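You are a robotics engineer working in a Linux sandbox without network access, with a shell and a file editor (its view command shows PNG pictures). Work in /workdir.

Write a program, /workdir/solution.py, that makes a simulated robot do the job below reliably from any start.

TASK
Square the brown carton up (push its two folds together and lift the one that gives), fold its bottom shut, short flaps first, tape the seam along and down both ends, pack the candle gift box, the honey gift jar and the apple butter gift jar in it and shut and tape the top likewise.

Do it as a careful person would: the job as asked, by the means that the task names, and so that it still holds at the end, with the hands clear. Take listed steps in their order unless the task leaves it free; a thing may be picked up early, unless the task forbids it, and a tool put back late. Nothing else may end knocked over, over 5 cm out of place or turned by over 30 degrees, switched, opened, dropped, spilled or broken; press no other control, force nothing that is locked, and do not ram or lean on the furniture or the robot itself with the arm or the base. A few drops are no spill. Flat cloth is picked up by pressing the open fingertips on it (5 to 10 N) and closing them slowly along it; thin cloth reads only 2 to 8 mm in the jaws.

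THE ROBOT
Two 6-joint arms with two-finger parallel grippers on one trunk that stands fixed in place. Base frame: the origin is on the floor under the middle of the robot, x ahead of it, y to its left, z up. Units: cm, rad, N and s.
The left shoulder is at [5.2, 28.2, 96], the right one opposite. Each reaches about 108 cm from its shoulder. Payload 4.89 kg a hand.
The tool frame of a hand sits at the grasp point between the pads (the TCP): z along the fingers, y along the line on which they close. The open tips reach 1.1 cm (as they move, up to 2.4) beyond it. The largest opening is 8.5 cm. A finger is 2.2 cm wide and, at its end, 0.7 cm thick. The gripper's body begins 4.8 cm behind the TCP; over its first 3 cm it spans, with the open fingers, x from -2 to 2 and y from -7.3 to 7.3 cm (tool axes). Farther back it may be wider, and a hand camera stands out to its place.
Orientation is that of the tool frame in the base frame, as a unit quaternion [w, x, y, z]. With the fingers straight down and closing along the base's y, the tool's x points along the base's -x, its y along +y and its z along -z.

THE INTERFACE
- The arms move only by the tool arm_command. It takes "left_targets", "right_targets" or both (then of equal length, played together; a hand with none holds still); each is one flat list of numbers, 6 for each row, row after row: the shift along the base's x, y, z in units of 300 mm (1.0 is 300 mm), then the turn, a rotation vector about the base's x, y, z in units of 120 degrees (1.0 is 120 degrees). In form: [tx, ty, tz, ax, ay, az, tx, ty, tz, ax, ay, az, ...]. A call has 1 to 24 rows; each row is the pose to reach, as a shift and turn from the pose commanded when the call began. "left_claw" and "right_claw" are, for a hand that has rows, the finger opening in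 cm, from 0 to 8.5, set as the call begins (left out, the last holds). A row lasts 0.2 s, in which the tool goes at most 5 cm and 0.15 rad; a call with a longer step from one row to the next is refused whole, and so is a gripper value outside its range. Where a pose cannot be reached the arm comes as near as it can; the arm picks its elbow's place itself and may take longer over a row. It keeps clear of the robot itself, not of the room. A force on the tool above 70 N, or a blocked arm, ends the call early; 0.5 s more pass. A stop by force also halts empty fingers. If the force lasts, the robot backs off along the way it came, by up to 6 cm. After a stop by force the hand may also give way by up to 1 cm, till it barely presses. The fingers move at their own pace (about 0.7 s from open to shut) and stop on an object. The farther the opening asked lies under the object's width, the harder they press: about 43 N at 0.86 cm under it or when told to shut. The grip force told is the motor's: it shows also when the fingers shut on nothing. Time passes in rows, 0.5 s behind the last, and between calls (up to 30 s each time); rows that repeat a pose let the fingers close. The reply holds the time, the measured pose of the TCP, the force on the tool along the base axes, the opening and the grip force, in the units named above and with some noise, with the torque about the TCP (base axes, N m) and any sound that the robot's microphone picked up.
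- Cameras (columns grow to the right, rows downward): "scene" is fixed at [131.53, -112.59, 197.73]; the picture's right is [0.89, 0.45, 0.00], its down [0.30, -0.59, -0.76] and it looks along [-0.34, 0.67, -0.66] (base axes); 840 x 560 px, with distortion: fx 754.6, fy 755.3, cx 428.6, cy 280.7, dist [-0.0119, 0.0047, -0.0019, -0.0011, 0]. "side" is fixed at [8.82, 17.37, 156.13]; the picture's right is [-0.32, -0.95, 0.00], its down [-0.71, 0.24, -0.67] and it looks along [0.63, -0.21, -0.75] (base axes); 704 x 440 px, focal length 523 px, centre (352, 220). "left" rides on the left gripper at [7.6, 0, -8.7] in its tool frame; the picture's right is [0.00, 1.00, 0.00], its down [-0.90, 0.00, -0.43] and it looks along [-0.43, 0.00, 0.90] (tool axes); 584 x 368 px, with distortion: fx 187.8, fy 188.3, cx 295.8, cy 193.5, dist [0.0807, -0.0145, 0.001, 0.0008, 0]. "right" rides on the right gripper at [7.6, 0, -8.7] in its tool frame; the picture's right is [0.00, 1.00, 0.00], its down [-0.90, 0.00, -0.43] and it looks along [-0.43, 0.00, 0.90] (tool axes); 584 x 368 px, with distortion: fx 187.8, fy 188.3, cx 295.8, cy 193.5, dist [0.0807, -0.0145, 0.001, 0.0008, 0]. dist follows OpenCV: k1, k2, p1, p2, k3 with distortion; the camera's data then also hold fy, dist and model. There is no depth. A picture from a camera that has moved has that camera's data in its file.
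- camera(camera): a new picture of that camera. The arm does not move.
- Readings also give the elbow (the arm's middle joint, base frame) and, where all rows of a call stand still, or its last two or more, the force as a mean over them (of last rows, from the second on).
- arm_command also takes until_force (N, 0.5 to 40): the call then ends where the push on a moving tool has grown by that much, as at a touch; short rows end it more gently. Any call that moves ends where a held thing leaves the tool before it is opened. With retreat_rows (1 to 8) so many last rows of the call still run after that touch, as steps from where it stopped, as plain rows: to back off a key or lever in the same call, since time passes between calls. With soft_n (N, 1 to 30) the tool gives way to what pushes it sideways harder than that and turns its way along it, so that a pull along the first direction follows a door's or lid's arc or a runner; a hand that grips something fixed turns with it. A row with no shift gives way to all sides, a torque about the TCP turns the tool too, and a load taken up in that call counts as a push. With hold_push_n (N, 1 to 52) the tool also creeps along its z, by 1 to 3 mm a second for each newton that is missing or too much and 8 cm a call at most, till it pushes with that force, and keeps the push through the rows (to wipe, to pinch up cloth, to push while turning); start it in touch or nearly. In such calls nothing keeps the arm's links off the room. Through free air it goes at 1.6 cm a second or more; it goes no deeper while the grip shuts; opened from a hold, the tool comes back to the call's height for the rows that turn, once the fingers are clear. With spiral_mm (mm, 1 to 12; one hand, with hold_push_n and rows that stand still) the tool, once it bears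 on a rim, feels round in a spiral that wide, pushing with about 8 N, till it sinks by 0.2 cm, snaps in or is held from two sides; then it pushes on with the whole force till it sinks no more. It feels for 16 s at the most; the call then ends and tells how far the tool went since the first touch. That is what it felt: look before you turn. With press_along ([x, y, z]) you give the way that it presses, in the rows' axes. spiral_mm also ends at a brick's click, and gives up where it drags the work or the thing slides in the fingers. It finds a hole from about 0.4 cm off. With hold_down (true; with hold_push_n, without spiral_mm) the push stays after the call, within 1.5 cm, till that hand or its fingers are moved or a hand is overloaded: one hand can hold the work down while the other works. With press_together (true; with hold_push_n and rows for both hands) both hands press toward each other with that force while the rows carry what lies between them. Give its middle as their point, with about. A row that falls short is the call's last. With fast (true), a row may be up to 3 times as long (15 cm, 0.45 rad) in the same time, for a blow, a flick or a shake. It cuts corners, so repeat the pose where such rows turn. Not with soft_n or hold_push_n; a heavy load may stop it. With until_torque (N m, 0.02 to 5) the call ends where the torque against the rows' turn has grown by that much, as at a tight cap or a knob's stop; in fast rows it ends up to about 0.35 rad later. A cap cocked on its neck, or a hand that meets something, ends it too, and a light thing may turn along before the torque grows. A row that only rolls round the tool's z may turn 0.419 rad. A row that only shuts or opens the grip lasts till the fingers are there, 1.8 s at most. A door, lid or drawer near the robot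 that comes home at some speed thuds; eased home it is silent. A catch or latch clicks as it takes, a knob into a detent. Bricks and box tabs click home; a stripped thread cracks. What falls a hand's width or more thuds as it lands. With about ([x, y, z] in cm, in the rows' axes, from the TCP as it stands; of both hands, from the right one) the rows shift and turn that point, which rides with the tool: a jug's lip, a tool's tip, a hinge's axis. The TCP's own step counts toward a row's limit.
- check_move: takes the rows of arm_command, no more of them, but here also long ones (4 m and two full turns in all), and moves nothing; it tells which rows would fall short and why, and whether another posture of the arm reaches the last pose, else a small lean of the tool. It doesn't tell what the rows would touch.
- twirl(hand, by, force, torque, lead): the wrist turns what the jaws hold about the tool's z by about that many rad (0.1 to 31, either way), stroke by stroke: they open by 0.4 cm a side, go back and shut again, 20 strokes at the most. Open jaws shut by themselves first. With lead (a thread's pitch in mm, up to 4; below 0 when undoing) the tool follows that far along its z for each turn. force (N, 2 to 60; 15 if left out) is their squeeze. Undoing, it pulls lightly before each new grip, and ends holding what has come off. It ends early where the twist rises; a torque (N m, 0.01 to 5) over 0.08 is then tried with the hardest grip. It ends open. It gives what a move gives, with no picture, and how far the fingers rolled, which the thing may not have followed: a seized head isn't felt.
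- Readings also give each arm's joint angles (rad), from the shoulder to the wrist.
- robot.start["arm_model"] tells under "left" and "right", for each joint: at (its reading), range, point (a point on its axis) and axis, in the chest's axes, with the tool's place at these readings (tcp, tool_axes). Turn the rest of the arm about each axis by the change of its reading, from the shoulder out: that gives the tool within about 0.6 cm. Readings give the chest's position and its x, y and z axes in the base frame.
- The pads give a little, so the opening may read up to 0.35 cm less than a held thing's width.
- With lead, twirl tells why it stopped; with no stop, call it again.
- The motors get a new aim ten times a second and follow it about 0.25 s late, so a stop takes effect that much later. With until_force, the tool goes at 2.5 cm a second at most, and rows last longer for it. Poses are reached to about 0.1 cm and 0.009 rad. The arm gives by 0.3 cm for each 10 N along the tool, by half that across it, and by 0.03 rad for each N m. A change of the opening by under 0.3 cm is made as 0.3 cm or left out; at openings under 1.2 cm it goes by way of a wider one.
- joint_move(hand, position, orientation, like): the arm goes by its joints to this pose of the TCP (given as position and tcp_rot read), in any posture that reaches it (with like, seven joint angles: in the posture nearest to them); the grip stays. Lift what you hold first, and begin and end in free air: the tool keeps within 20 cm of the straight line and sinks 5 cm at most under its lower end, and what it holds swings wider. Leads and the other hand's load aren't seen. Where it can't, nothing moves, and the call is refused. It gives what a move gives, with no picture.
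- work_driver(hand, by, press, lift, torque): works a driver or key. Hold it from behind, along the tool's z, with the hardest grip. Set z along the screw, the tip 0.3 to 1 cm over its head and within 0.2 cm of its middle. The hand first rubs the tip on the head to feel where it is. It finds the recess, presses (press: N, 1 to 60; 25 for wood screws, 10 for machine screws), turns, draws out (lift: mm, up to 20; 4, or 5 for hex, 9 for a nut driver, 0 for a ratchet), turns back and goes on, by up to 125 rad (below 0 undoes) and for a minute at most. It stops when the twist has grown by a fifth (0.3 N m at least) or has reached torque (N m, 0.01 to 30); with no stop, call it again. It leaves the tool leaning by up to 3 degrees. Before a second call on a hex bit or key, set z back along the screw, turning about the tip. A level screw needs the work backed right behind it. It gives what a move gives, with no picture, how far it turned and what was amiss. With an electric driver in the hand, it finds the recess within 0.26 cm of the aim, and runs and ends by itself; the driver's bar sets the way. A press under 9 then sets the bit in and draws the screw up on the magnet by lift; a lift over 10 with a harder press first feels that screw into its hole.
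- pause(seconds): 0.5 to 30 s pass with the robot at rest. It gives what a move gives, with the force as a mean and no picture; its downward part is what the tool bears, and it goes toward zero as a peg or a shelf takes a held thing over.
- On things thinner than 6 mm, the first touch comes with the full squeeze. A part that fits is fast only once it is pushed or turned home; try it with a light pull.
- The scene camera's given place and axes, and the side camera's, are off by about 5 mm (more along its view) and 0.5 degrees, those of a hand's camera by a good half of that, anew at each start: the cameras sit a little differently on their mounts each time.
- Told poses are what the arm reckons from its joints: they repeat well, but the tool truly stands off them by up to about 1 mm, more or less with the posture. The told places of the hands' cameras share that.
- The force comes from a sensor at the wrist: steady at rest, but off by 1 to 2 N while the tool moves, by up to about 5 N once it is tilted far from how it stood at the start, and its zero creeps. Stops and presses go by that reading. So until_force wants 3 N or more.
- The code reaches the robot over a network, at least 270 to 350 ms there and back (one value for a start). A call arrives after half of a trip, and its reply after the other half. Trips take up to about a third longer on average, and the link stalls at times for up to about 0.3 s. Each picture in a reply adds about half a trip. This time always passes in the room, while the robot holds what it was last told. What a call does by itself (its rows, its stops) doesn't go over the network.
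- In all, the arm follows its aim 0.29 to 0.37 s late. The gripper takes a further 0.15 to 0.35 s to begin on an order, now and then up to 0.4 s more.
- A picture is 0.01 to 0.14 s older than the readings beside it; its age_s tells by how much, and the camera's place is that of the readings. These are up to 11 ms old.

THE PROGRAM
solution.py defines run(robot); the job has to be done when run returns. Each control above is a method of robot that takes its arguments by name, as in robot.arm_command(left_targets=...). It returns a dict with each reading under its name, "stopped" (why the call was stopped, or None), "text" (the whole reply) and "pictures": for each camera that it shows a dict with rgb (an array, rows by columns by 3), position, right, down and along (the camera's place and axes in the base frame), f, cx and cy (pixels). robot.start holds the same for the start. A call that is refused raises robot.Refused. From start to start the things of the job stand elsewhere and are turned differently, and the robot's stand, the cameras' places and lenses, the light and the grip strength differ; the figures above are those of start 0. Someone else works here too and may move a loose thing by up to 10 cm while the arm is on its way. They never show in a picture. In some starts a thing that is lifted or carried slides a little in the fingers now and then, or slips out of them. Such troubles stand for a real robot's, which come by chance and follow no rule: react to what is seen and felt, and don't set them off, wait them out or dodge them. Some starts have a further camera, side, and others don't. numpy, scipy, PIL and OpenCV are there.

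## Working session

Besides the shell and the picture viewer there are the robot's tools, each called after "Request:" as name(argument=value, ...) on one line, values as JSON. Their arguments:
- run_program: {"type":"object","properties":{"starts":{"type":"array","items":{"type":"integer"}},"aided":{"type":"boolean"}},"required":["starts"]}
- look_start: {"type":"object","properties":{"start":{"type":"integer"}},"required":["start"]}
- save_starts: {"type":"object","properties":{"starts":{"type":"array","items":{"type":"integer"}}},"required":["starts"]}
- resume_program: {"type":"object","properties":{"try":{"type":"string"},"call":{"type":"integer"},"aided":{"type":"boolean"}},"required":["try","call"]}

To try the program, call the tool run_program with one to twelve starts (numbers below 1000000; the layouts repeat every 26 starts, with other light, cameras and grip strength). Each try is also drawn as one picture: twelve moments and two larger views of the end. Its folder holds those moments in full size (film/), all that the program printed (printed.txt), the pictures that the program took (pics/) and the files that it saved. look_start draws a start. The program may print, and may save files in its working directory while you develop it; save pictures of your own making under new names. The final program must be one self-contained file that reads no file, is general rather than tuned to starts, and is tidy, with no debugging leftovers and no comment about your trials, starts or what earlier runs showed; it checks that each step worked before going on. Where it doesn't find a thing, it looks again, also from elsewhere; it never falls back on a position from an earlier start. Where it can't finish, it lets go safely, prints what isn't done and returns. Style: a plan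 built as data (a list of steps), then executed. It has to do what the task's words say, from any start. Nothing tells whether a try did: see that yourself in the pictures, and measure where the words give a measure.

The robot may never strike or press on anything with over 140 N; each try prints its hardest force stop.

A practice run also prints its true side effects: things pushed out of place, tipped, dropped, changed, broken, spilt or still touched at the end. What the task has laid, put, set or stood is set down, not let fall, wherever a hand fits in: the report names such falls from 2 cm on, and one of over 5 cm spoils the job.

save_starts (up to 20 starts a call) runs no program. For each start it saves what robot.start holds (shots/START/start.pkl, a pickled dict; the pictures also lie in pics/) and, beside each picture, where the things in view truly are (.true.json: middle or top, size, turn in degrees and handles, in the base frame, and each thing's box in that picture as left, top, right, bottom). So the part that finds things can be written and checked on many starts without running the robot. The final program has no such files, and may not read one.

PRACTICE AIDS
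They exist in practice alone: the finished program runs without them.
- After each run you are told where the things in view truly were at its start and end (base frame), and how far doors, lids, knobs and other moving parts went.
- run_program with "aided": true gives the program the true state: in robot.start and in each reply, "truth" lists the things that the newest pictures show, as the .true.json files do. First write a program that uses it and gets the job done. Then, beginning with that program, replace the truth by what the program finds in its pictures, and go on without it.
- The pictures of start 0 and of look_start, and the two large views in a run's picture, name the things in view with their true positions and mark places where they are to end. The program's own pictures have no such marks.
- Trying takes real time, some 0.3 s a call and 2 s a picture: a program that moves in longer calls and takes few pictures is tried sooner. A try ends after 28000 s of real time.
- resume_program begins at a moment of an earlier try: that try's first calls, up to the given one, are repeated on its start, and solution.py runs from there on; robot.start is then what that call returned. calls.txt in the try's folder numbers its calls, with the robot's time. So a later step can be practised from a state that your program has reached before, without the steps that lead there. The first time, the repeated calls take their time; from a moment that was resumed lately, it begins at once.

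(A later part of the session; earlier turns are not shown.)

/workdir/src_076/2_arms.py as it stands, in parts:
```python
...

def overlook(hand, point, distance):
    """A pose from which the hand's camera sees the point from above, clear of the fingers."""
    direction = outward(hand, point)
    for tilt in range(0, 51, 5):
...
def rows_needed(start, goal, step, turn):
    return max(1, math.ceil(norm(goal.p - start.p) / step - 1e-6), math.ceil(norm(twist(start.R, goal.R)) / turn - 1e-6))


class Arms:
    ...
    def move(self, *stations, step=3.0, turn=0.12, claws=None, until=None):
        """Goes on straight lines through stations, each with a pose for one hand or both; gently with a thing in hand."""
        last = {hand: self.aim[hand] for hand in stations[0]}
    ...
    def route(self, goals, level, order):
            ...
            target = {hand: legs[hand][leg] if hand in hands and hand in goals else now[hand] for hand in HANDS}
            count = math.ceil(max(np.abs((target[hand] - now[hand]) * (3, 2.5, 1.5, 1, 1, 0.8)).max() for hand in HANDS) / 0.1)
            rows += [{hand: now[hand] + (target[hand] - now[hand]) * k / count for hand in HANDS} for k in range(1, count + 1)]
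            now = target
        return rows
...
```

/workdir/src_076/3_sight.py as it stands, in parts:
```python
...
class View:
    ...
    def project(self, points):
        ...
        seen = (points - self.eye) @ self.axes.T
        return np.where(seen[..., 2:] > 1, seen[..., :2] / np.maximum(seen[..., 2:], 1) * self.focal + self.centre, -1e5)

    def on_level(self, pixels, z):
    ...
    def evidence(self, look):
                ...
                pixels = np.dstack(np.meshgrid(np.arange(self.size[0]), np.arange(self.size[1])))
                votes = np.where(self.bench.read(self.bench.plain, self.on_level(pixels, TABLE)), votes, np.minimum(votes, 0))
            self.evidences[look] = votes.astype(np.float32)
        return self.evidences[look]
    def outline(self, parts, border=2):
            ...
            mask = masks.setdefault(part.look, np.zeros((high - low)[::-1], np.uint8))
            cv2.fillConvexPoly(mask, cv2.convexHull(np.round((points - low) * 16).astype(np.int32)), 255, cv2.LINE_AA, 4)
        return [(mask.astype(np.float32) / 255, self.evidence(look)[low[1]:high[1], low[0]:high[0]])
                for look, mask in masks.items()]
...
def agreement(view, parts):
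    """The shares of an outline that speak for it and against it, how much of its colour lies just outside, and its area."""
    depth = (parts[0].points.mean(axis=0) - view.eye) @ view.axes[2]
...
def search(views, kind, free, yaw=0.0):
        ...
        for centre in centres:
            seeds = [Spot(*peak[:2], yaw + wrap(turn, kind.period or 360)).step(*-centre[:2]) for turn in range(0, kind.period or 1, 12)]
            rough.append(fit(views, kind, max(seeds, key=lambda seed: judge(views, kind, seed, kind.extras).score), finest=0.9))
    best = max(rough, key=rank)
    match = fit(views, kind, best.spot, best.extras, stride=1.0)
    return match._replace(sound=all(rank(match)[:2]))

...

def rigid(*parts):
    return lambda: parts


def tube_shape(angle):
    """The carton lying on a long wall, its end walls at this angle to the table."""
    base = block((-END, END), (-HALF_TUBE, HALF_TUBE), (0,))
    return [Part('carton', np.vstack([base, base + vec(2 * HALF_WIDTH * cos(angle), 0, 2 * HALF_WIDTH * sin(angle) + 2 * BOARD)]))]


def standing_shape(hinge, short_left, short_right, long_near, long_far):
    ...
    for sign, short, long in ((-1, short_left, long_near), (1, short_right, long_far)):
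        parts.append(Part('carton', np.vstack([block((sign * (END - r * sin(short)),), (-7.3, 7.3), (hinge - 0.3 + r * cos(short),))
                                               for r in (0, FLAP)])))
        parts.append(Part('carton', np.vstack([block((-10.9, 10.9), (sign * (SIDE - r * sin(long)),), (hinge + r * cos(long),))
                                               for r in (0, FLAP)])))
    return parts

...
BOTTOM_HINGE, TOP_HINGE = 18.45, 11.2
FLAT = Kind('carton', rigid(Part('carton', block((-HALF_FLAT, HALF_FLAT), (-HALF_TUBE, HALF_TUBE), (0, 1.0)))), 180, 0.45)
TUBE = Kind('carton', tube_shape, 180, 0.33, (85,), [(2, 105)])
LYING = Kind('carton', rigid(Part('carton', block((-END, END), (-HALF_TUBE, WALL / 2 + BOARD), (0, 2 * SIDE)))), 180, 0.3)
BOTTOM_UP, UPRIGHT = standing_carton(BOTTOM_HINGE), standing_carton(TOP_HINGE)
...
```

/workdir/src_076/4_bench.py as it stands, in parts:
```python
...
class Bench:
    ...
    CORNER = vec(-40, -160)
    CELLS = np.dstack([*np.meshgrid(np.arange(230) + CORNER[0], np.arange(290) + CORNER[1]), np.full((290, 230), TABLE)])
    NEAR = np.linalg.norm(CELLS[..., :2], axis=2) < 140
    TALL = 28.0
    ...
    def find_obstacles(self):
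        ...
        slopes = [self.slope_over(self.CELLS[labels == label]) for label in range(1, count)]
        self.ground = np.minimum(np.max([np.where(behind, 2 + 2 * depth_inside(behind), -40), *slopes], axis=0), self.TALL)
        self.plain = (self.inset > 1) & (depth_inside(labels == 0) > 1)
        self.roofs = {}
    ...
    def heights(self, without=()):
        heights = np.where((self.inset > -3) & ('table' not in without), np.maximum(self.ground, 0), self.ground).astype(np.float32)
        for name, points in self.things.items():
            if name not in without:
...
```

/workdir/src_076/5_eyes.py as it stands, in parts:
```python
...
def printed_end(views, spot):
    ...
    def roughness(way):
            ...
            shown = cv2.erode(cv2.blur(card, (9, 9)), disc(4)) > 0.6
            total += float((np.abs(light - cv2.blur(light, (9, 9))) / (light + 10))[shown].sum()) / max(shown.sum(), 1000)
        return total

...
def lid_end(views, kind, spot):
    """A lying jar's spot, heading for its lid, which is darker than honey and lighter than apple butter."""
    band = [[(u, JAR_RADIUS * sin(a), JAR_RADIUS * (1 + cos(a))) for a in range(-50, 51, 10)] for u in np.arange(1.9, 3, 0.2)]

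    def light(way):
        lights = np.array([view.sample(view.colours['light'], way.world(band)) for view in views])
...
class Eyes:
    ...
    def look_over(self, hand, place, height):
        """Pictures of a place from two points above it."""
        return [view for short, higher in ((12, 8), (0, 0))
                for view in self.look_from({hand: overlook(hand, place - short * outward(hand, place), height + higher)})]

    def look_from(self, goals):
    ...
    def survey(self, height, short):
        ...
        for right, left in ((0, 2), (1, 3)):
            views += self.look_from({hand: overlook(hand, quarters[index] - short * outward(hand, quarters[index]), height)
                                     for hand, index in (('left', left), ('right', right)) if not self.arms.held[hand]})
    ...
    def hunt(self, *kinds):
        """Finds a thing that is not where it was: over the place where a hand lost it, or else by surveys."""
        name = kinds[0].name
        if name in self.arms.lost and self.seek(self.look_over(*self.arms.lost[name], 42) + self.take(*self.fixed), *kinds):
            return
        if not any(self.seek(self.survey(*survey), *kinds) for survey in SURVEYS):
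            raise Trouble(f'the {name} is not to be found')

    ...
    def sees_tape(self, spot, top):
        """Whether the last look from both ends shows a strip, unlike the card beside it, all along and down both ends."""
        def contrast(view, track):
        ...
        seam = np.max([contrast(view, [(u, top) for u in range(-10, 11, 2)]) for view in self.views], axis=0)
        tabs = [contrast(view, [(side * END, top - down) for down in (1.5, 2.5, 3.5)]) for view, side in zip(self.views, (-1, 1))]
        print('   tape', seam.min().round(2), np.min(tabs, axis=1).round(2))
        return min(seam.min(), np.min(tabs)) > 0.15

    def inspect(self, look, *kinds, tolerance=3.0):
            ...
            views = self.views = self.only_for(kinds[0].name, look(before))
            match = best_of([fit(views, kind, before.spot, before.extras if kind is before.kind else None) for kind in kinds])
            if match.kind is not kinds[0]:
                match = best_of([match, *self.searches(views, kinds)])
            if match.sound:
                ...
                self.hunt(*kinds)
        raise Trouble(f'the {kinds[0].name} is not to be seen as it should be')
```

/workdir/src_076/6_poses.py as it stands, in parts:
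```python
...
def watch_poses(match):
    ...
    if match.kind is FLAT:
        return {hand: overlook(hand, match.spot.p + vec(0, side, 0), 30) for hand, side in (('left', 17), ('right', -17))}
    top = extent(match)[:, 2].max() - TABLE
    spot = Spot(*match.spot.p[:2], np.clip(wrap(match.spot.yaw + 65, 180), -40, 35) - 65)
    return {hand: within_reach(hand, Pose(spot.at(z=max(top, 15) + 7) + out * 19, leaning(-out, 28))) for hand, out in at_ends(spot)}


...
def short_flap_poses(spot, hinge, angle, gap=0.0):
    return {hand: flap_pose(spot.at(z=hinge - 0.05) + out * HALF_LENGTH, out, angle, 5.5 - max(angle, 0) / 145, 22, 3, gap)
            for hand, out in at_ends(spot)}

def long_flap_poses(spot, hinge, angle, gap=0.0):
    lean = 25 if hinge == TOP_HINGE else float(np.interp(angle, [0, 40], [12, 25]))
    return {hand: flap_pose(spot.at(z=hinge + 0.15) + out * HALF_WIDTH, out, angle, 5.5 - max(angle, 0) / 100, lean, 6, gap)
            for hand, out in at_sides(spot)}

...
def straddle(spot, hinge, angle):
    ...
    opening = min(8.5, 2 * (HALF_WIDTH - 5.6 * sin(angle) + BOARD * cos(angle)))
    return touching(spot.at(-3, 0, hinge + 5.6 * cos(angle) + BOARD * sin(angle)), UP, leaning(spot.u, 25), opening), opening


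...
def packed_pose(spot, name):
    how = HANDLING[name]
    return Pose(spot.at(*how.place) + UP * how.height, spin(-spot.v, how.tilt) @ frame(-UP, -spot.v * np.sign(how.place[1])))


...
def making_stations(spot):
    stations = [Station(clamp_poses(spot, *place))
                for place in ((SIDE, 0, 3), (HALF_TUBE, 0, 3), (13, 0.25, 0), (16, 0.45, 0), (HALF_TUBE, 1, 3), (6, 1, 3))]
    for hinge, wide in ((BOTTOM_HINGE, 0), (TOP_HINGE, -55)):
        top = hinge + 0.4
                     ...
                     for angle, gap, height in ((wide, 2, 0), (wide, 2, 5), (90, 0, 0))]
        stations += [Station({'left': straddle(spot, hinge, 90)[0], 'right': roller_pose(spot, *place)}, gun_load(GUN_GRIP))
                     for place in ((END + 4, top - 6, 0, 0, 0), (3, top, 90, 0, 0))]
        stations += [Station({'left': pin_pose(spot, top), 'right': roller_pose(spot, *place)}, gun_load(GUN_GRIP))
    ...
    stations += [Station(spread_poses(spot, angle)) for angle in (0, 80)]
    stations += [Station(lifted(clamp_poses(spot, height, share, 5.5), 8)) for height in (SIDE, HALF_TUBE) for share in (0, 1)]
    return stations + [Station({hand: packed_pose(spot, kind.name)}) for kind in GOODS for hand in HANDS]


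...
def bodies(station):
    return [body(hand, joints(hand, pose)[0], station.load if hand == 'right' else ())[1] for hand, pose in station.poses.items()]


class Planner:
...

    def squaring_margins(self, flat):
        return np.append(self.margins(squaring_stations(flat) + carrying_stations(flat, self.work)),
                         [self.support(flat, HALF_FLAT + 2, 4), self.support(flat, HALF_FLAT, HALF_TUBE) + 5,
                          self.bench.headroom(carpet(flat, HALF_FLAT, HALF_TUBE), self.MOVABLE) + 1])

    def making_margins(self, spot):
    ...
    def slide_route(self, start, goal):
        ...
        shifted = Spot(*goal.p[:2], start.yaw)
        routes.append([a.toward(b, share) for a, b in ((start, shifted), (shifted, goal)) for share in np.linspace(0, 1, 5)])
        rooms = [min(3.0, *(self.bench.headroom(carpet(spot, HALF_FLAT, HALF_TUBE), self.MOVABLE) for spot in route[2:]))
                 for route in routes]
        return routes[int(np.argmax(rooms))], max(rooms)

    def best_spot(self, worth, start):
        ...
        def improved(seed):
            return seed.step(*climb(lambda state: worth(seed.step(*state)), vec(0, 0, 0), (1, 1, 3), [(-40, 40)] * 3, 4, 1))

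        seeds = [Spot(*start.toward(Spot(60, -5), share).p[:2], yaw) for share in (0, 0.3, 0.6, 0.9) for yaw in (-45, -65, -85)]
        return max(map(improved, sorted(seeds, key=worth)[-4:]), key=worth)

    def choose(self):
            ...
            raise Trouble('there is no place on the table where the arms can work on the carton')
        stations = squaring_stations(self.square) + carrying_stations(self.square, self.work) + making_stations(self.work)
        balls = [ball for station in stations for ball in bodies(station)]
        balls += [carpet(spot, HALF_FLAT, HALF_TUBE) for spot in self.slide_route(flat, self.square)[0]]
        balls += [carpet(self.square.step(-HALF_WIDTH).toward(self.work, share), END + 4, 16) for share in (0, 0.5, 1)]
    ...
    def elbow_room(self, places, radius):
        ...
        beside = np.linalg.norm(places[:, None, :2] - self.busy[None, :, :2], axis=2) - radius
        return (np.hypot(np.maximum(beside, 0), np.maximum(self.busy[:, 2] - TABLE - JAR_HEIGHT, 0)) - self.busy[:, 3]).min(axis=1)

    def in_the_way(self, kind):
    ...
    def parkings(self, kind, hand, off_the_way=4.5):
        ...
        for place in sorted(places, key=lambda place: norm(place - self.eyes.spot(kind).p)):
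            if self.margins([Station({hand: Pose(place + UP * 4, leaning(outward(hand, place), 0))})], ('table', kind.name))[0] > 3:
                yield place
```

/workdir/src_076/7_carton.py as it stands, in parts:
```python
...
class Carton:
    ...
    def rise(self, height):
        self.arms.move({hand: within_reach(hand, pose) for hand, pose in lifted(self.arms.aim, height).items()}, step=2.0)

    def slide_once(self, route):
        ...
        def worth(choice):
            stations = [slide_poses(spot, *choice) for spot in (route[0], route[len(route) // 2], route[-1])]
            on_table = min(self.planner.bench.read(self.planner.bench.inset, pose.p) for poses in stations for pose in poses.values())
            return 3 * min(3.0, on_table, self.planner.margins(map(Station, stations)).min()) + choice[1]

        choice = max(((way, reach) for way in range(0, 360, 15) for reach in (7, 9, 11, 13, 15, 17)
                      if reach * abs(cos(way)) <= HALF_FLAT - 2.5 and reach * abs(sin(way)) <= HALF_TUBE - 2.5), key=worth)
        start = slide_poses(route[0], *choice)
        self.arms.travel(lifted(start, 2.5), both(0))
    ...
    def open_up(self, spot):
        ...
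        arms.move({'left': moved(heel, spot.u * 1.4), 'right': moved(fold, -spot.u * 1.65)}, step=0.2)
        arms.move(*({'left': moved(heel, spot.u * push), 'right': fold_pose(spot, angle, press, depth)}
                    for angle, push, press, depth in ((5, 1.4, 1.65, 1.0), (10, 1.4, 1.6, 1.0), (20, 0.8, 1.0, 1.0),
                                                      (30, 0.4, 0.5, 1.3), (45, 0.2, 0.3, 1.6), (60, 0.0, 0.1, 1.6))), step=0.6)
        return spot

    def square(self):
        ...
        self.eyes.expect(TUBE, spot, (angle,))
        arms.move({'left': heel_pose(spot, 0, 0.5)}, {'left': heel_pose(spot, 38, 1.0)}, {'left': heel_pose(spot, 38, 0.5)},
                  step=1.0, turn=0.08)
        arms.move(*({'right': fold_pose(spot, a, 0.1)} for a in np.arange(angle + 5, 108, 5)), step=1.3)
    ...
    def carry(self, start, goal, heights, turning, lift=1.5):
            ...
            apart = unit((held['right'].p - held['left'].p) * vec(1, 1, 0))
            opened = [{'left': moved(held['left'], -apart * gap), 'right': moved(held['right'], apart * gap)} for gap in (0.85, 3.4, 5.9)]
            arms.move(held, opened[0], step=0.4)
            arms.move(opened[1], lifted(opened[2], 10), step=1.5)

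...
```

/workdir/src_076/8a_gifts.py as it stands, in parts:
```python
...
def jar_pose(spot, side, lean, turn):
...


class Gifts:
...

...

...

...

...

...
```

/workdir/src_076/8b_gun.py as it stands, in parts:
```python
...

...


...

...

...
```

```bash
cd /workdir/dev; python3 - <<'E'
from ed import *
sub('2_arms',
"""    return max(1, math.ceil(norm(goal.p - start.p) / step - 1e-6), math.ceil(norm(twist(start.R, goal.R)) / turn - 1e-6))
""","""    return max(1, math.ceil(max(norm(goal.p - start.p) / step, norm(twist(start.R, goal.R)) / turn) - 1e-6))
""",
'"""Goes on straight lines through stations, each with a pose for one hand or both; gently with a thing in hand."""',
'"""Goes straight through stations, each with a pose for one hand or both; gently with a thing in hand."""',
"""            count = math.ceil(max(np.abs((target[hand] - now[hand]) * (3, 2.5, 1.5, 1, 1, 0.8)).max() for hand in HANDS) / 0.1)
            rows += [{hand: now[hand] + (target[hand] - now[hand]) * k / count for hand in HANDS} for k in range(1, count + 1)]
""","""            change = {hand: target[hand] - now[hand] for hand in HANDS}
            count = math.ceil(max(np.abs(change[hand] * (3, 2.5, 1.5, 1, 1, 0.8)).max() for hand in HANDS) / 0.1)
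            rows += [{hand: now[hand] + change[hand] * k / count for hand in HANDS} for k in range(1, count + 1)]
""")
sub('3_sight',
"""        return np.where(seen[..., 2:] > 1, seen[..., :2] / np.maximum(seen[..., 2:], 1) * self.focal + self.centre, -1e5)
""","""        depth = seen[..., 2:]
        return np.where(depth > 1, seen[..., :2] / np.maximum(depth, 1) * self.focal + self.centre, -1e5)
""",
"""                votes = np.where(self.bench.read(self.bench.plain, self.on_level(pixels, TABLE)), votes, np.minimum(votes, 0))
""","""                before_table = self.bench.read(self.bench.plain, self.on_level(pixels, TABLE))
                votes = np.where(before_table, votes, np.minimum(votes, 0))
""",
"""            cv2.fillConvexPoly(mask, cv2.convexHull(np.round((points - low) * 16).astype(np.int32)), 255, cv2.LINE_AA, 4)
""","""            hull = cv2.convexHull(np.round((points - low) * 16).astype(np.int32))
            cv2.fillConvexPoly(mask, hull, 255, cv2.LINE_AA, 4)
""",
'"""The shares of an outline that speak for it and against it, how much of its colour lies just outside, and its area."""',
'"""The shares of an outline that speak for and against it, how much of its colour lies round it, and its area."""',
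"""            seeds = [Spot(*peak[:2], yaw + wrap(turn, kind.period or 360)).step(*-centre[:2]) for turn in range(0, kind.period or 1, 12)]
            rough.append(fit(views, kind, max(seeds, key=lambda seed: judge(views, kind, seed, kind.extras).score), finest=0.9))
""","""            seeds = [Spot(*peak[:2], yaw + wrap(turn, kind.period or 360)).step(*-centre[:2])
                     for turn in range(0, kind.period or 1, 12)]
            seed = max(seeds, key=lambda spot: judge(views, kind, spot, kind.extras).score)
            rough.append(fit(views, kind, seed, finest=0.9))
""",
"""    return [Part('carton', np.vstack([base, base + vec(2 * HALF_WIDTH * cos(angle), 0, 2 * HALF_WIDTH * sin(angle) + 2 * BOARD)]))]
""","""    roof = base + vec(2 * HALF_WIDTH * cos(angle), 0, 2 * HALF_WIDTH * sin(angle) + 2 * BOARD)
    return [Part('carton', np.vstack([base, roof]))]
""",
"""        parts.append(Part('carton', np.vstack([block((sign * (END - r * sin(short)),), (-7.3, 7.3), (hinge - 0.3 + r * cos(short),))
                                               for r in (0, FLAP)])))
        parts.append(Part('carton', np.vstack([block((-10.9, 10.9), (sign * (SIDE - r * sin(long)),), (hinge + r * cos(long),))
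                                               for r in (0, FLAP)])))
""","""        flaps = ([block((sign * (END - r * sin(short)),), (-7.3, 7.3), (hinge - 0.3 + r * cos(short),))
                  for r in (0, FLAP)],
                 [block((-10.9, 10.9), (sign * (SIDE - r * sin(long)),), (hinge + r * cos(long),)) for r in (0, FLAP)])
        parts += [Part('carton', np.vstack(edges)) for edges in flaps]
""",
"""def rigid(*parts):
    return lambda: parts
""","""def rigid(*parts):
    return lambda: parts


def card_block(us, vs, zs):
    return rigid(Part('carton', block(us, vs, zs)))
""",
"rigid(Part('carton', block((-HALF_FLAT, HALF_FLAT), (-HALF_TUBE, HALF_TUBE), (0, 1.0))))",
"card_block((-HALF_FLAT, HALF_FLAT), (-HALF_TUBE, HALF_TUBE), (0, 1.0))",
"rigid(Part('carton', block((-END, END), (-HALF_TUBE, WALL / 2 + BOARD), (0, 2 * SIDE))))",
"card_block((-END, END), (-HALF_TUBE, WALL / 2 + BOARD), (0, 2 * SIDE))")
sub('4_bench',
"""    CELLS = np.dstack([*np.meshgrid(np.arange(230) + CORNER[0], np.arange(290) + CORNER[1]), np.full((290, 230), TABLE)])
""","""    CELLS = np.dstack([*np.meshgrid(np.arange(230), np.arange(290)), np.zeros((290, 230))]) + (*CORNER, TABLE)
""",
"""        self.ground = np.minimum(np.max([np.where(behind, 2 + 2 * depth_inside(behind), -40), *slopes], axis=0), self.TALL)
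""","""        slopes.append(np.where(behind, 2 + 2 * depth_inside(behind), -40))
        self.ground = np.minimum(np.max(slopes, axis=0), self.TALL)
""",
"""        heights = np.where((self.inset > -3) & ('table' not in without), np.maximum(self.ground, 0), self.ground).astype(np.float32)
""","""        table = (self.inset > -3) & ('table' not in without)
        heights = np.where(table, np.maximum(self.ground, 0), self.ground).astype(np.float32)
""")
sub('5_eyes',
"""            total += float((np.abs(light - cv2.blur(light, (9, 9))) / (light + 10))[shown].sum()) / max(shown.sum(), 1000)
""","""            detail = np.abs(light - cv2.blur(light, (9, 9))) / (light + 10)
            total += float(detail[shown].sum()) / max(shown.sum(), 1000)
""",
"""    band = [[(u, JAR_RADIUS * sin(a), JAR_RADIUS * (1 + cos(a))) for a in range(-50, 51, 10)] for u in np.arange(1.9, 3, 0.2)]
""","""    band = [[(u, JAR_RADIUS * sin(a), JAR_RADIUS * (1 + cos(a))) for a in range(-50, 51, 10)]
            for u in np.arange(1.9, 3, 0.2)]
""",
"""        return [view for short, higher in ((12, 8), (0, 0))
                for view in self.look_from({hand: overlook(hand, place - short * outward(hand, place), height + higher)})]
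""","""        poses = overlook(hand, place, height + 8, 12), overlook(hand, place, height)
        return [view for pose in poses for view in self.look_from({hand: pose})]
""",
"overlook(hand, quarters[index] - short * outward(hand, quarters[index]), height)","overlook(hand, quarters[index], height, short)",
"""        name = kinds[0].name
        if name in self.arms.lost and self.seek(self.look_over(*self.arms.lost[name], 42) + self.take(*self.fixed), *kinds):
            return
""","""        name = kinds[0].name
        lost = self.arms.lost.get(name)
        if lost and self.seek(self.look_over(*lost, 42) + self.take(*self.fixed), *kinds):
            return
""",
'"""Whether the last look from both ends shows a strip, unlike the card beside it, all along and down both ends."""',
'"""Whether the last look from both ends shows a strip, unlike the card beside it, along and down both."""',
"""        tabs = [contrast(view, [(side * END, top - down) for down in (1.5, 2.5, 3.5)]) for view, side in zip(self.views, (-1, 1))]
        print('   tape', seam.min().round(2), np.min(tabs, axis=1).round(2))
""","""        tabs = [contrast(view, [(side * END, top - down) for down in (1.5, 2.5, 3.5)])
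                for view, side in zip(self.views, (-1, 1))]
""",
"""            match = best_of([fit(views, kind, before.spot, before.extras if kind is before.kind else None) for kind in kinds])
""","""            match = best_of([fit(views, kind, before.spot, before.extras if kind is before.kind else None)
                             for kind in kinds])
""")
sub('2_arms',
'''def overlook(hand, point, distance):
    """A pose from which the hand's camera sees the point from above, clear of the fingers."""
''','''def overlook(hand, point, distance, short=0.0):
    """A pose from which the hand's camera, aimed a little short of a point, sees it from above, clear of the fingers."""
    point = point - short * outward(hand, point)
'''.replace("A pose from which the hand's camera, aimed a little short of a point, sees it from above, clear of the fingers.","A pose from which the hand's camera, aimed this far short of a point, sees it from above, past the fingers."))
sub('6_poses',
"""        return {hand: overlook(hand, match.spot.p + vec(0, side, 0), 30) for hand, side in (('left', 17), ('right', -17))}
""","""        return {hand: overlook(hand, match.spot.p + MIRROR[hand] @ vec(0, -17, 0), 30) for hand in HANDS}
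""",
"""    return {hand: within_reach(hand, Pose(spot.at(z=max(top, 15) + 7) + out * 19, leaning(-out, 28))) for hand, out in at_ends(spot)}
""","""    above = spot.at(z=max(top, 15) + 7)
    return {hand: within_reach(hand, Pose(above + out * 19, leaning(-out, 28))) for hand, out in at_ends(spot)}
""",
"""    return {hand: flap_pose(spot.at(z=hinge - 0.05) + out * HALF_LENGTH, out, angle, 5.5 - max(angle, 0) / 145, 22, 3, gap)
""","""    radius = 5.5 - max(angle, 0) / 145
    return {hand: flap_pose(spot.at(z=hinge - 0.05) + out * HALF_LENGTH, out, angle, radius, 22, 3, gap)
""",
"""    return {hand: flap_pose(spot.at(z=hinge + 0.15) + out * HALF_WIDTH, out, angle, 5.5 - max(angle, 0) / 100, lean, 6, gap)
""","""    radius = 5.5 - max(angle, 0) / 100
    return {hand: flap_pose(spot.at(z=hinge + 0.15) + out * HALF_WIDTH, out, angle, radius, lean, 6, gap)
""",
"""    return touching(spot.at(-3, 0, hinge + 5.6 * cos(angle) + BOARD * sin(angle)), UP, leaning(spot.u, 25), opening), opening
""","""    point = spot.at(-3, 0, hinge + 5.6 * cos(angle) + BOARD * sin(angle))
    return touching(point, UP, leaning(spot.u, 25), opening), opening
""",
"""    return Pose(spot.at(*how.place) + UP * how.height, spin(-spot.v, how.tilt) @ frame(-UP, -spot.v * np.sign(how.place[1])))
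""","""    upright = frame(-UP, -spot.v * np.sign(how.place[1]))
    return Pose(spot.at(*how.place) + UP * how.height, spin(-spot.v, how.tilt) @ upright)
""",
"""    stations = [Station(clamp_poses(spot, *place))
                for place in ((SIDE, 0, 3), (HALF_TUBE, 0, 3), (13, 0.25, 0), (16, 0.45, 0), (HALF_TUBE, 1, 3), (6, 1, 3))]
""","""    clamps = (SIDE, 0, 3), (HALF_TUBE, 0, 3), (13, 0.25, 0), (16, 0.45, 0), (HALF_TUBE, 1, 3), (6, 1, 3)
    stations, gun = [Station(clamp_poses(spot, *place)) for place in clamps], gun_load(GUN_GRIP)
""",
"""'right': roller_pose(spot, *place)}, gun_load(GUN_GRIP))
                     for place in ((END + 4""","""'right': roller_pose(spot, *place)}, gun)
                     for place in ((END + 4""",
"""'right': roller_pose(spot, *place)}, gun_load(GUN_GRIP))
                     for place in ((-4""","""'right': roller_pose(spot, *place)}, gun)
                     for place in ((-4""",
"""    stations += [Station(lifted(clamp_poses(spot, height, share, 5.5), 8)) for height in (SIDE, HALF_TUBE) for share in (0, 1)]
""","""    stations += [Station(lifted(clamp_poses(spot, height, share, 5.5), 8))
                 for height in (SIDE, HALF_TUBE) for share in (0, 1)]
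""",
"""    return [body(hand, joints(hand, pose)[0], station.load if hand == 'right' else ())[1] for hand, pose in station.poses.items()]
""","""    return [body(hand, joints(hand, pose)[0], station.load if hand == 'right' else ())[1]
            for hand, pose in station.poses.items()]
""",
"""        routes.append([a.toward(b, share) for a, b in ((start, shifted), (shifted, goal)) for share in np.linspace(0, 1, 5)])
        rooms = [min(3.0, *(self.bench.headroom(carpet(spot, HALF_FLAT, HALF_TUBE), self.MOVABLE) for spot in route[2:]))
                 for route in routes]
""","""        legs = (start, shifted), (shifted, goal)
        routes.append([first.toward(last, share) for first, last in legs for share in np.linspace(0, 1, 5)])
        rooms = [min(3.0, *map(self.room_round, route[2:])) for route in routes]
""",
"""    def squaring_margins(self, flat):
""","""    def room_round(self, flat):
        return self.bench.headroom(carpet(flat, HALF_FLAT, HALF_TUBE), self.MOVABLE)

    def squaring_margins(self, flat):
""",
"""                          self.bench.headroom(carpet(flat, HALF_FLAT, HALF_TUBE), self.MOVABLE) + 1])
""","""                          self.room_round(flat) + 1])
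""",
"""            return seed.step(*climb(lambda state: worth(seed.step(*state)), vec(0, 0, 0), (1, 1, 3), [(-40, 40)] * 3, 4, 1))
""","""            change = climb(lambda state: worth(seed.step(*state)), vec(0, 0, 0), (1, 1, 3), [(-40, 40)] * 3, 4, 1)
            return seed.step(*change)
""",
"""        seeds = [Spot(*start.toward(Spot(60, -5), share).p[:2], yaw) for share in (0, 0.3, 0.6, 0.9) for yaw in (-45, -65, -85)]
""","""        seeds = [Spot(*start.toward(Spot(60, -5), share).p[:2], yaw)
                 for share in (0, 0.3, 0.6, 0.9) for yaw in (-45, -65, -85)]
""",
"""        stations = squaring_stations(self.square) + carrying_stations(self.square, self.work) + making_stations(self.work)
        balls = [ball for station in stations for ball in bodies(station)]
""","""        stations = squaring_stations(self.square) + carrying_stations(self.square, self.work)
        balls = [ball for station in stations + making_stations(self.work) for ball in bodies(station)]
""",
"""        return (np.hypot(np.maximum(beside, 0), np.maximum(self.busy[:, 2] - TABLE - JAR_HEIGHT, 0)) - self.busy[:, 3]).min(axis=1)
""","""        above = self.busy[:, 2] - TABLE - JAR_HEIGHT
        return (np.hypot(np.maximum(beside, 0), np.maximum(above, 0)) - self.busy[:, 3]).min(axis=1)
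""",
"""            if self.margins([Station({hand: Pose(place + UP * 4, leaning(outward(hand, place), 0))})], ('table', kind.name))[0] > 3:
""","""            grasp = Pose(place + UP * 4, leaning(outward(hand, place), 0))
            if self.margins([Station({hand: grasp})], ('table', kind.name))[0] > 3:
""")
sub('7_carton',
"""        self.arms.move({hand: within_reach(hand, pose) for hand, pose in lifted(self.arms.aim, height).items()}, step=2.0)
""","""        poses = lifted(self.arms.aim, height)
        self.arms.move({hand: within_reach(hand, poses[hand]) for hand in HANDS}, step=2.0)
""",
"""            on_table = min(self.planner.bench.read(self.planner.bench.inset, pose.p) for poses in stations for pose in poses.values())
""","""            on_table = min(bench.read(bench.inset, pose.p) for poses in stations for pose in poses.values())
""",
"""        choice = max(((way, reach) for way in range(0, 360, 15) for reach in (7, 9, 11, 13, 15, 17)
                      if reach * abs(cos(way)) <= HALF_FLAT - 2.5 and reach * abs(sin(way)) <= HALF_TUBE - 2.5), key=worth)
""","""        bench = self.planner.bench
        choices = [(way, reach) for way in range(0, 360, 15) for reach in (7, 9, 11, 13, 15, 17)
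                   if reach * abs(cos(way)) <= HALF_FLAT - 2.5 and reach * abs(sin(way)) <= HALF_TUBE - 2.5]
        choice = max(choices, key=worth)
""",
"""        arms.move(*({'left': moved(heel, spot.u * push), 'right': fold_pose(spot, angle, press, depth)}
                    for angle, push, press, depth in ((5, 1.4, 1.65, 1.0), (10, 1.4, 1.6, 1.0), (20, 0.8, 1.0, 1.0),
                                                      (30, 0.4, 0.5, 1.3), (45, 0.2, 0.3, 1.6), (60, 0.0, 0.1, 1.6))), step=0.6)
""","""        stages = ((5, 1.4, 1.65, 1.0), (10, 1.4, 1.6, 1.0), (20, 0.8, 1.0, 1.0),
                  (30, 0.4, 0.5, 1.3), (45, 0.2, 0.3, 1.6), (60, 0.0, 0.1, 1.6))
        arms.move(*({'left': moved(heel, spot.u * push), 'right': fold_pose(spot, angle, press, depth)}
                    for angle, push, press, depth in stages), step=0.6)
""",
"""        arms.move({'left': heel_pose(spot, 0, 0.5)}, {'left': heel_pose(spot, 38, 1.0)}, {'left': heel_pose(spot, 38, 0.5)},
""","""        arms.move(*({'left': heel_pose(spot, lean, gap)} for lean, gap in ((0, 0.5), (38, 1.0), (38, 0.5))),
""",
"""            opened = [{'left': moved(held['left'], -apart * gap), 'right': moved(held['right'], apart * gap)} for gap in (0.85, 3.4, 5.9)]
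""","""            opened = [{'left': moved(held['left'], -apart * gap), 'right': moved(held['right'], apart * gap)}
                      for gap in (0.85, 3.4, 5.9)]
""")
sub('8a_gifts',
"""    return Pose(spot.at(z=JAR_RADIUS * cos(turn) + JAR_HEIGHT / 2 * sin(turn)) - 0.6 * R[:, 2], R if side > 0 else camera_over(R))
""","""    middle = spot.at(z=JAR_RADIUS * cos(turn) + JAR_HEIGHT / 2 * sin(turn))
    return Pose(middle - 0.6 * R[:, 2], R if side > 0 else camera_over(R))
""",
"""        margins = self.planner.margins([Station({hand: pose}), Station({hand: moved(pose, UP * 10)})], ('table', kind.name))
""","""        stations = [Station({hand: pose}), Station({hand: moved(pose, UP * 10)})]
        margins = self.planner.margins(stations, ('table', kind.name))
""",
"""        arms.grip(hand, kind, how.width - 0.45, how.width, [(how.offset + x, 0, how.height - 2.7, 3.0) for x in (2.7 - how.radius, how.radius - 2.7)])
""","""        load = [(how.offset + sign * (how.radius - 2.7), 0, how.height - 2.7, 3.0) for sign in (-1, 1)]
        arms.grip(hand, kind, how.width - 0.45, how.width, load)
""",
"""        pose, spot = max(((self.best_grasp(hand, kind, spot), spot) for spot in spots), key=lambda pair: self.ease(hand, kind, pair[0]))
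        self.set_down(hand, kind, pose, 3)
""","""        spot = max(spots, key=partial(self.ease_at, hand, kind))
        self.set_down(hand, kind, self.best_grasp(hand, kind, spot), 3)
""",
"""    def look_before_grasp(""","""    def ease_at(self, hand, kind, spot):
        return self.ease(hand, kind, self.best_grasp(hand, kind, spot))

    def look_before_grasp(""",
"min(self.ease(hand, kind, self.best_grasp(hand, kind, self.eyes.spot(kind))), 1.5)","min(self.ease_at(hand, kind, self.eyes.spot(kind)), 1.5)",
"""            return min(*self.planner.margins(stations, ('table', kind.name)), 2.0, self.planner.margins(stations, (kind.name,))[0] * 4)
""","""            over_table = self.planner.margins(stations, (kind.name,))[0]
            return min(*self.planner.margins(stations, ('table', kind.name)), 2.0, 4 * over_table)
""",
"""                if not self.eyes.inspect(lambda _: self.eyes.look_from({hand: self.arms.aim[hand]}), kind).spot.near(Spot(*place[:2]), 2.5):
""","""                if not self.eyes.inspect_from(hand, self.arms.aim[hand], kind).near(Spot(*place[:2]), 2.5):
""")
sub('5_eyes',
"""        raise Trouble(f'the {kinds[0].name} is not to be seen as it should be')
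""","""        raise Trouble(f'the {kinds[0].name} is not to be seen as it should be')

    def inspect_from(self, hand, pose, kind):
        return self.inspect(lambda _: self.look_from({hand: pose}), kind).spot
""")
sub('8b_gun',
"""    points = [spot.at(ROLL[0], beside, height) for beside, height in ((8, 19), (8, 8.3), (4, 8.3), (0, 10.4), (-5, 10.4))]
""","""    points = [spot.at(ROLL[0], v, z) for v, z in ((8, 19), (8, 8.3), (4, 8.3), (0, 10.4), (-5, 10.4))]
""",
"""    up = [Pose(spot.at(u, 0, z), camera_over(leaning(spot.u, tilt))) for u, z, tilt in ((-3, 3.3, 45), (-1, 14, 45), (9, 31, 50))]
""","""    up = [Pose(spot.at(u, 0, z), camera_over(leaning(spot.u, tilt)))
          for u, z, tilt in ((-3, 3.3, 45), (-1, 14, 45), (9, 31, 50))]
""",
"""        return [Station({'right': pose}) for pose in (up[0], up[-1], down[1], down[-1])] + [Station({'right': down[0]}, swung)]
""","""        stations = [Station({'right': pose}) for pose in (up[0], up[-1], down[1], down[-1])]
        return stations + [Station({'right': down[0]}, swung)]
""",
'"""Points on top of the gun by which it can be dragged: the end of the handle, the roll, its near rim, the roller."""',
'"""Points on top of the gun by which to drag it: the end of the handle, the roll, its near rim, the roller."""',
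"""    return [vec(-5, 0, 4.6), roll, roll - 4.5 * spot.axes @ outward('right', spot.world(roll)), ROLLER * mirror + UP * 5.8]
""","""    rim = roll - 4.5 * spot.axes @ outward('right', spot.world(roll))
    return [vec(-5, 0, 4.6), roll, rim, ROLLER * mirror + UP * 5.8]
""",
"""        return min(self.planner.support(spot.step(8), 12, 3), self.bench.headroom(carpet(spot.step(9), 16, 6), self.AROUND))
""","""        to_edge = self.planner.support(spot.step(8), 12, 3)
        return min(to_edge, self.bench.headroom(carpet(spot.step(9), 16, 6), self.AROUND))
""",
'"""Shut fingertips on a point, as upright and as far beyond it as they can reach, with the room that they have."""',
'"""Shut fingertips on a point, as upright and as far beyond it as they can reach."""',
'''"""The fingers' pose, the shift and the spot after it, for the drag that leaves the gun easiest to handle, if any."""''',
'''"""The fingers' pose, the shift and the spot after it, for the drag that helps most, if there is any."""''',
"""        def finger_room(pose):
            return self.planner.margins([Station({'right': pose})], self.AROUND)[0]
""","""        def finger_room(pose):
            return self.planner.margins([Station({'right': pose})], self.AROUND)[0]
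""",
"""            for way, length in itertools.product(range(0, 360, 15), (4, 8, 13, 19)) if finger_room(finger) > 0.1 else ():
                after, shift = dragged(spot, point, way, length), heading(way) * length
""","""            if finger_room(finger) <= 0.1:
                continue
            roll = joints('right', finger)[0][5]
            for way, length in itertools.product(range(0, 360, 15), (4, 8, 13, 19)):
                after, shift = dragged(spot, point, way, length), heading(way) * length
                if abs(joints('right', moved(finger, shift))[0][5] - roll) > math.pi:
                    continue
""",
"""                choices.append((min(self.ease(kind, after), 4) + 3 * lack - 0.05 * length - 0.3 * rank, finger, shift, after))
""","""                worth = min(self.ease(kind, after), 4) + 3 * lack - 0.05 * length - 0.3 * rank
                choices.append((worth, finger, shift, after))
""",
"""        seen = self.eyes.inspect(lambda _: self.eyes.look_from({'right': moved(rake_grip(box), UP * 8 - box.u * 4)}), CANDLES).spot
""","""        seen = self.eyes.inspect_from('right', moved(rake_grip(box), UP * 8 - box.u * 4), CANDLES)
""",
"""        arms.grip('right', CANDLES, width - 0.45, width, [(*(seen.at(u, 0, 1.6) - grip.p) @ grip.R, 3.0) for u in (-3, 3)])
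""","""        load = [(*(seen.at(u, 0, 1.6) - grip.p) @ grip.R, 3.0) for u in (-3, 3)]
        arms.grip('right', CANDLES, width - 0.45, width, load)
""",
'"""Rolls along the top. Half way, once the tape holds the flaps, the left hand makes room and pins the carton."""',
'"""Rolls along the top. Once the tape holds the flaps, the left hand makes room and pins the carton."""',
"""        self.roll(spot, [(u, top, lean) for u, lean in ((0, 8), (-3, 17), (-6, 25), (-8.5, 31), (-10.6, 35))], 90, rest, press)
""","""        track = [(u, top, lean) for u, lean in ((0, 8), (-3, 17), (-6, 25), (-8.5, 31), (-10.6, 35))]
        self.roll(spot, track, 90, rest, press)
""",
"""        arms.move(at(-END - 4, top + 5, 180, 0, 42), at(END + 4, top + 5, 90, 0, 0), at(self.WAITING, top - 2, 90, 0, 0),
                  at(self.WAITING, 5, 90, 0, 0), step=2.0)
""","""        arms.move(at(-END - 4, top + 5, 180, 0, 42), at(END + 4, top + 5, 90, 0, 0),
                  at(self.WAITING, top - 2, 90, 0, 0), at(self.WAITING, 5, 90, 0, 0), step=2.0)
""")
sub('9_plan',
"""        for action in (*(partial(self.arms.back_off, hand) for hand in HANDS), self.gun.put_back, self.gifts.put_down_held):
""","""        actions = [partial(self.arms.back_off, hand) for hand in HANDS] + [self.gun.put_back, self.gifts.put_down_held]
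        for action in actions:
""")
E
cd /workdir; awk 'length>120{print FILENAME":"FNR":"$0}' src/*.py; grep -n "drag\|out of reach" runs/076_start60/log.txt | head
```

```text
49:   do 185 drag
52:   do 203 drag
99:   do 463 drag
100:   !! 469 make_ready.drag ['right hand out of reach, approached as far as the arm can: row 18 (row 18: joint 6 at its end (1 is at the sho']
101:tape the top: a pose was out of reach
106:   do 483 drag
```

```bash
cd /workdir; dev/b.sh final; python3 - <<'E'
import ast,re,collections,importlib.util,numpy as np,builtins
src=open('solution.py').read(); t=ast.parse(src)
names=collections.Counter(re.findall(r'[A-Za-z_]\w*',src))
defs=set()
for n in ast.walk(t):
    if isinstance(n,(ast.FunctionDef,ast.ClassDef)): defs.add(n.name)
    elif isinstance(n,ast.Name) and isinstance(n.ctx,ast.Store): defs.add(n.id)
    elif isinstance(n,ast.Attribute) and isinstance(n.ctx,ast.Store): defs.add(n.attr)
    elif isinstance(n,ast.arg): defs.add(n.arg)
    elif isinstance(n,(ast.Import,ast.ImportFrom)): defs|={a.asname or a.name for a in n.names}
    elif isinstance(n,ast.ExceptHandler) and n.name: defs.add(n.name)
print('once:',[d for d in defs if names[d]<2])
print('undefined:',{n.id for n in ast.walk(t) if isinstance(n,ast.Name) and n.id not in defs and not hasattr(builtins,n.id)})
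# locals stored and never loaded, per function
for f in ast.walk(t):
    if isinstance(f,ast.FunctionDef):
        st={n.id for n in ast.walk(f) if isinstance(n,ast.Name) and isinstance(n.ctx,ast.Store)}|{a.arg for a in f.args.args}
        ld={n.id for n in ast.walk(f) if isinstance(n,ast.Name) and isinstance(n.ctx,ast.Load)}
        if st-ld-{'_','self'}: print(f.name,st-ld-{'_','self'})
import symtable
def walk(tb):
    for s in tb.get_symbols():
        if tb.get_type()=='function' and s.is_global() and s.is_referenced() and s.get_name() not in top and not hasattr(builtins,s.get_name()): print('missing global',tb.get_name(),s.get_name())
    for c in tb.get_children(): walk(c)
tb=symtable.symtable(src,'s','exec'); top={s.get_name() for s in tb.get_symbols() if s.is_assigned() or s.is_imported() or s.is_namespace()}; walk(tb)
new={}; exec(src,new); import glob
old={}; exec(''.join(open(f).read() for f in sorted(glob.glob('src_076/[0-9]*.py'))),old)
print(np.array_equal(new['Bench'].CELLS,old['Bench'].CELLS), new['Bench'].CELLS.dtype)
for k in ('FLAT','TUBE','LYING','BOTTOM_UP','UPRIGHT'):
    a,b=new[k],old[k]; e=tuple(x+13 for x in a.extras)
    print(k,all(np.array_equal(p.points,q.points) for p,q in zip(a.shape(*e),b.shape(*e))),end=' ')
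def st(m): 
    s=m['Spot'](60,-5,-60); return np.vstack([b for x in m['making_stations'](s)+m['squaring_stations'](s) for b in m['bodies'](x)])
print(np.allclose(st(new),st(old)))
E
grep -n "print(\|#" solution.py | grep -v "# ------"; wc solution.py
```

```text
once: []
undefined: set()
True float64
FLAT True TUBE True LYING True BOTTOM_UP True UPRIGHT True True
21:# The carton: half its inside length and width, the height of its walls, the length of its flaps, its board.
482:# How much a pixel of each colour speaks for or against its belonging to a thing.
703:# The heights of the upper hinges of the standing carton.
724:# The tape gun: its x runs from the middle of the handle toward the roller, its z away from its side plate.
784:    def footprint(self, points):
800:        self.top = self.footprint(self.CELLS[np.isin(labels, large)])
810:        return np.where(self.footprint(points), np.maximum(2 + 2 * depth, 2), -40)
816:            hidden &= depth_inside(~self.footprint(points)) > 4
838:                heights[self.footprint(points)] = points[:, 2].max() - TABLE
856:# From how high, and from how far short of each quarter of the table, it is surveyed.
950:                free &= depth_inside(~self.bench.footprint(points)) > 1.5
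1019:# A spot is the middle of the carton's footprint. The left hand works on its -u end and its +v side.
1115:# The hand in the gun's frame, as it is meant to hold it.
1143:# How each gift is held: its width, the TCP's place on it, its radius. How it is packed: the TCP's place in the carton,
1144:# the tool's tilt, and the least share of it that shows its colour there.
1500:# Ways to turn a lying jar up: the side of the hand's camera, the hand's lean toward the lid, and the turn.
1644:        floor = self.eyes.bench.footprint(spot.world(block((-9.5, 9.5), (-6, 6), (0,))))
2162:                print(f'letting go: {trouble}')
2170:                print(f'{step.what}: {trouble}')
2180:            print('Not done: ' + '; '.join(left.what for left in plan[index:]))
2182:    print('The carton is packed and taped.')
  2182  12944 108770 solution.py
```

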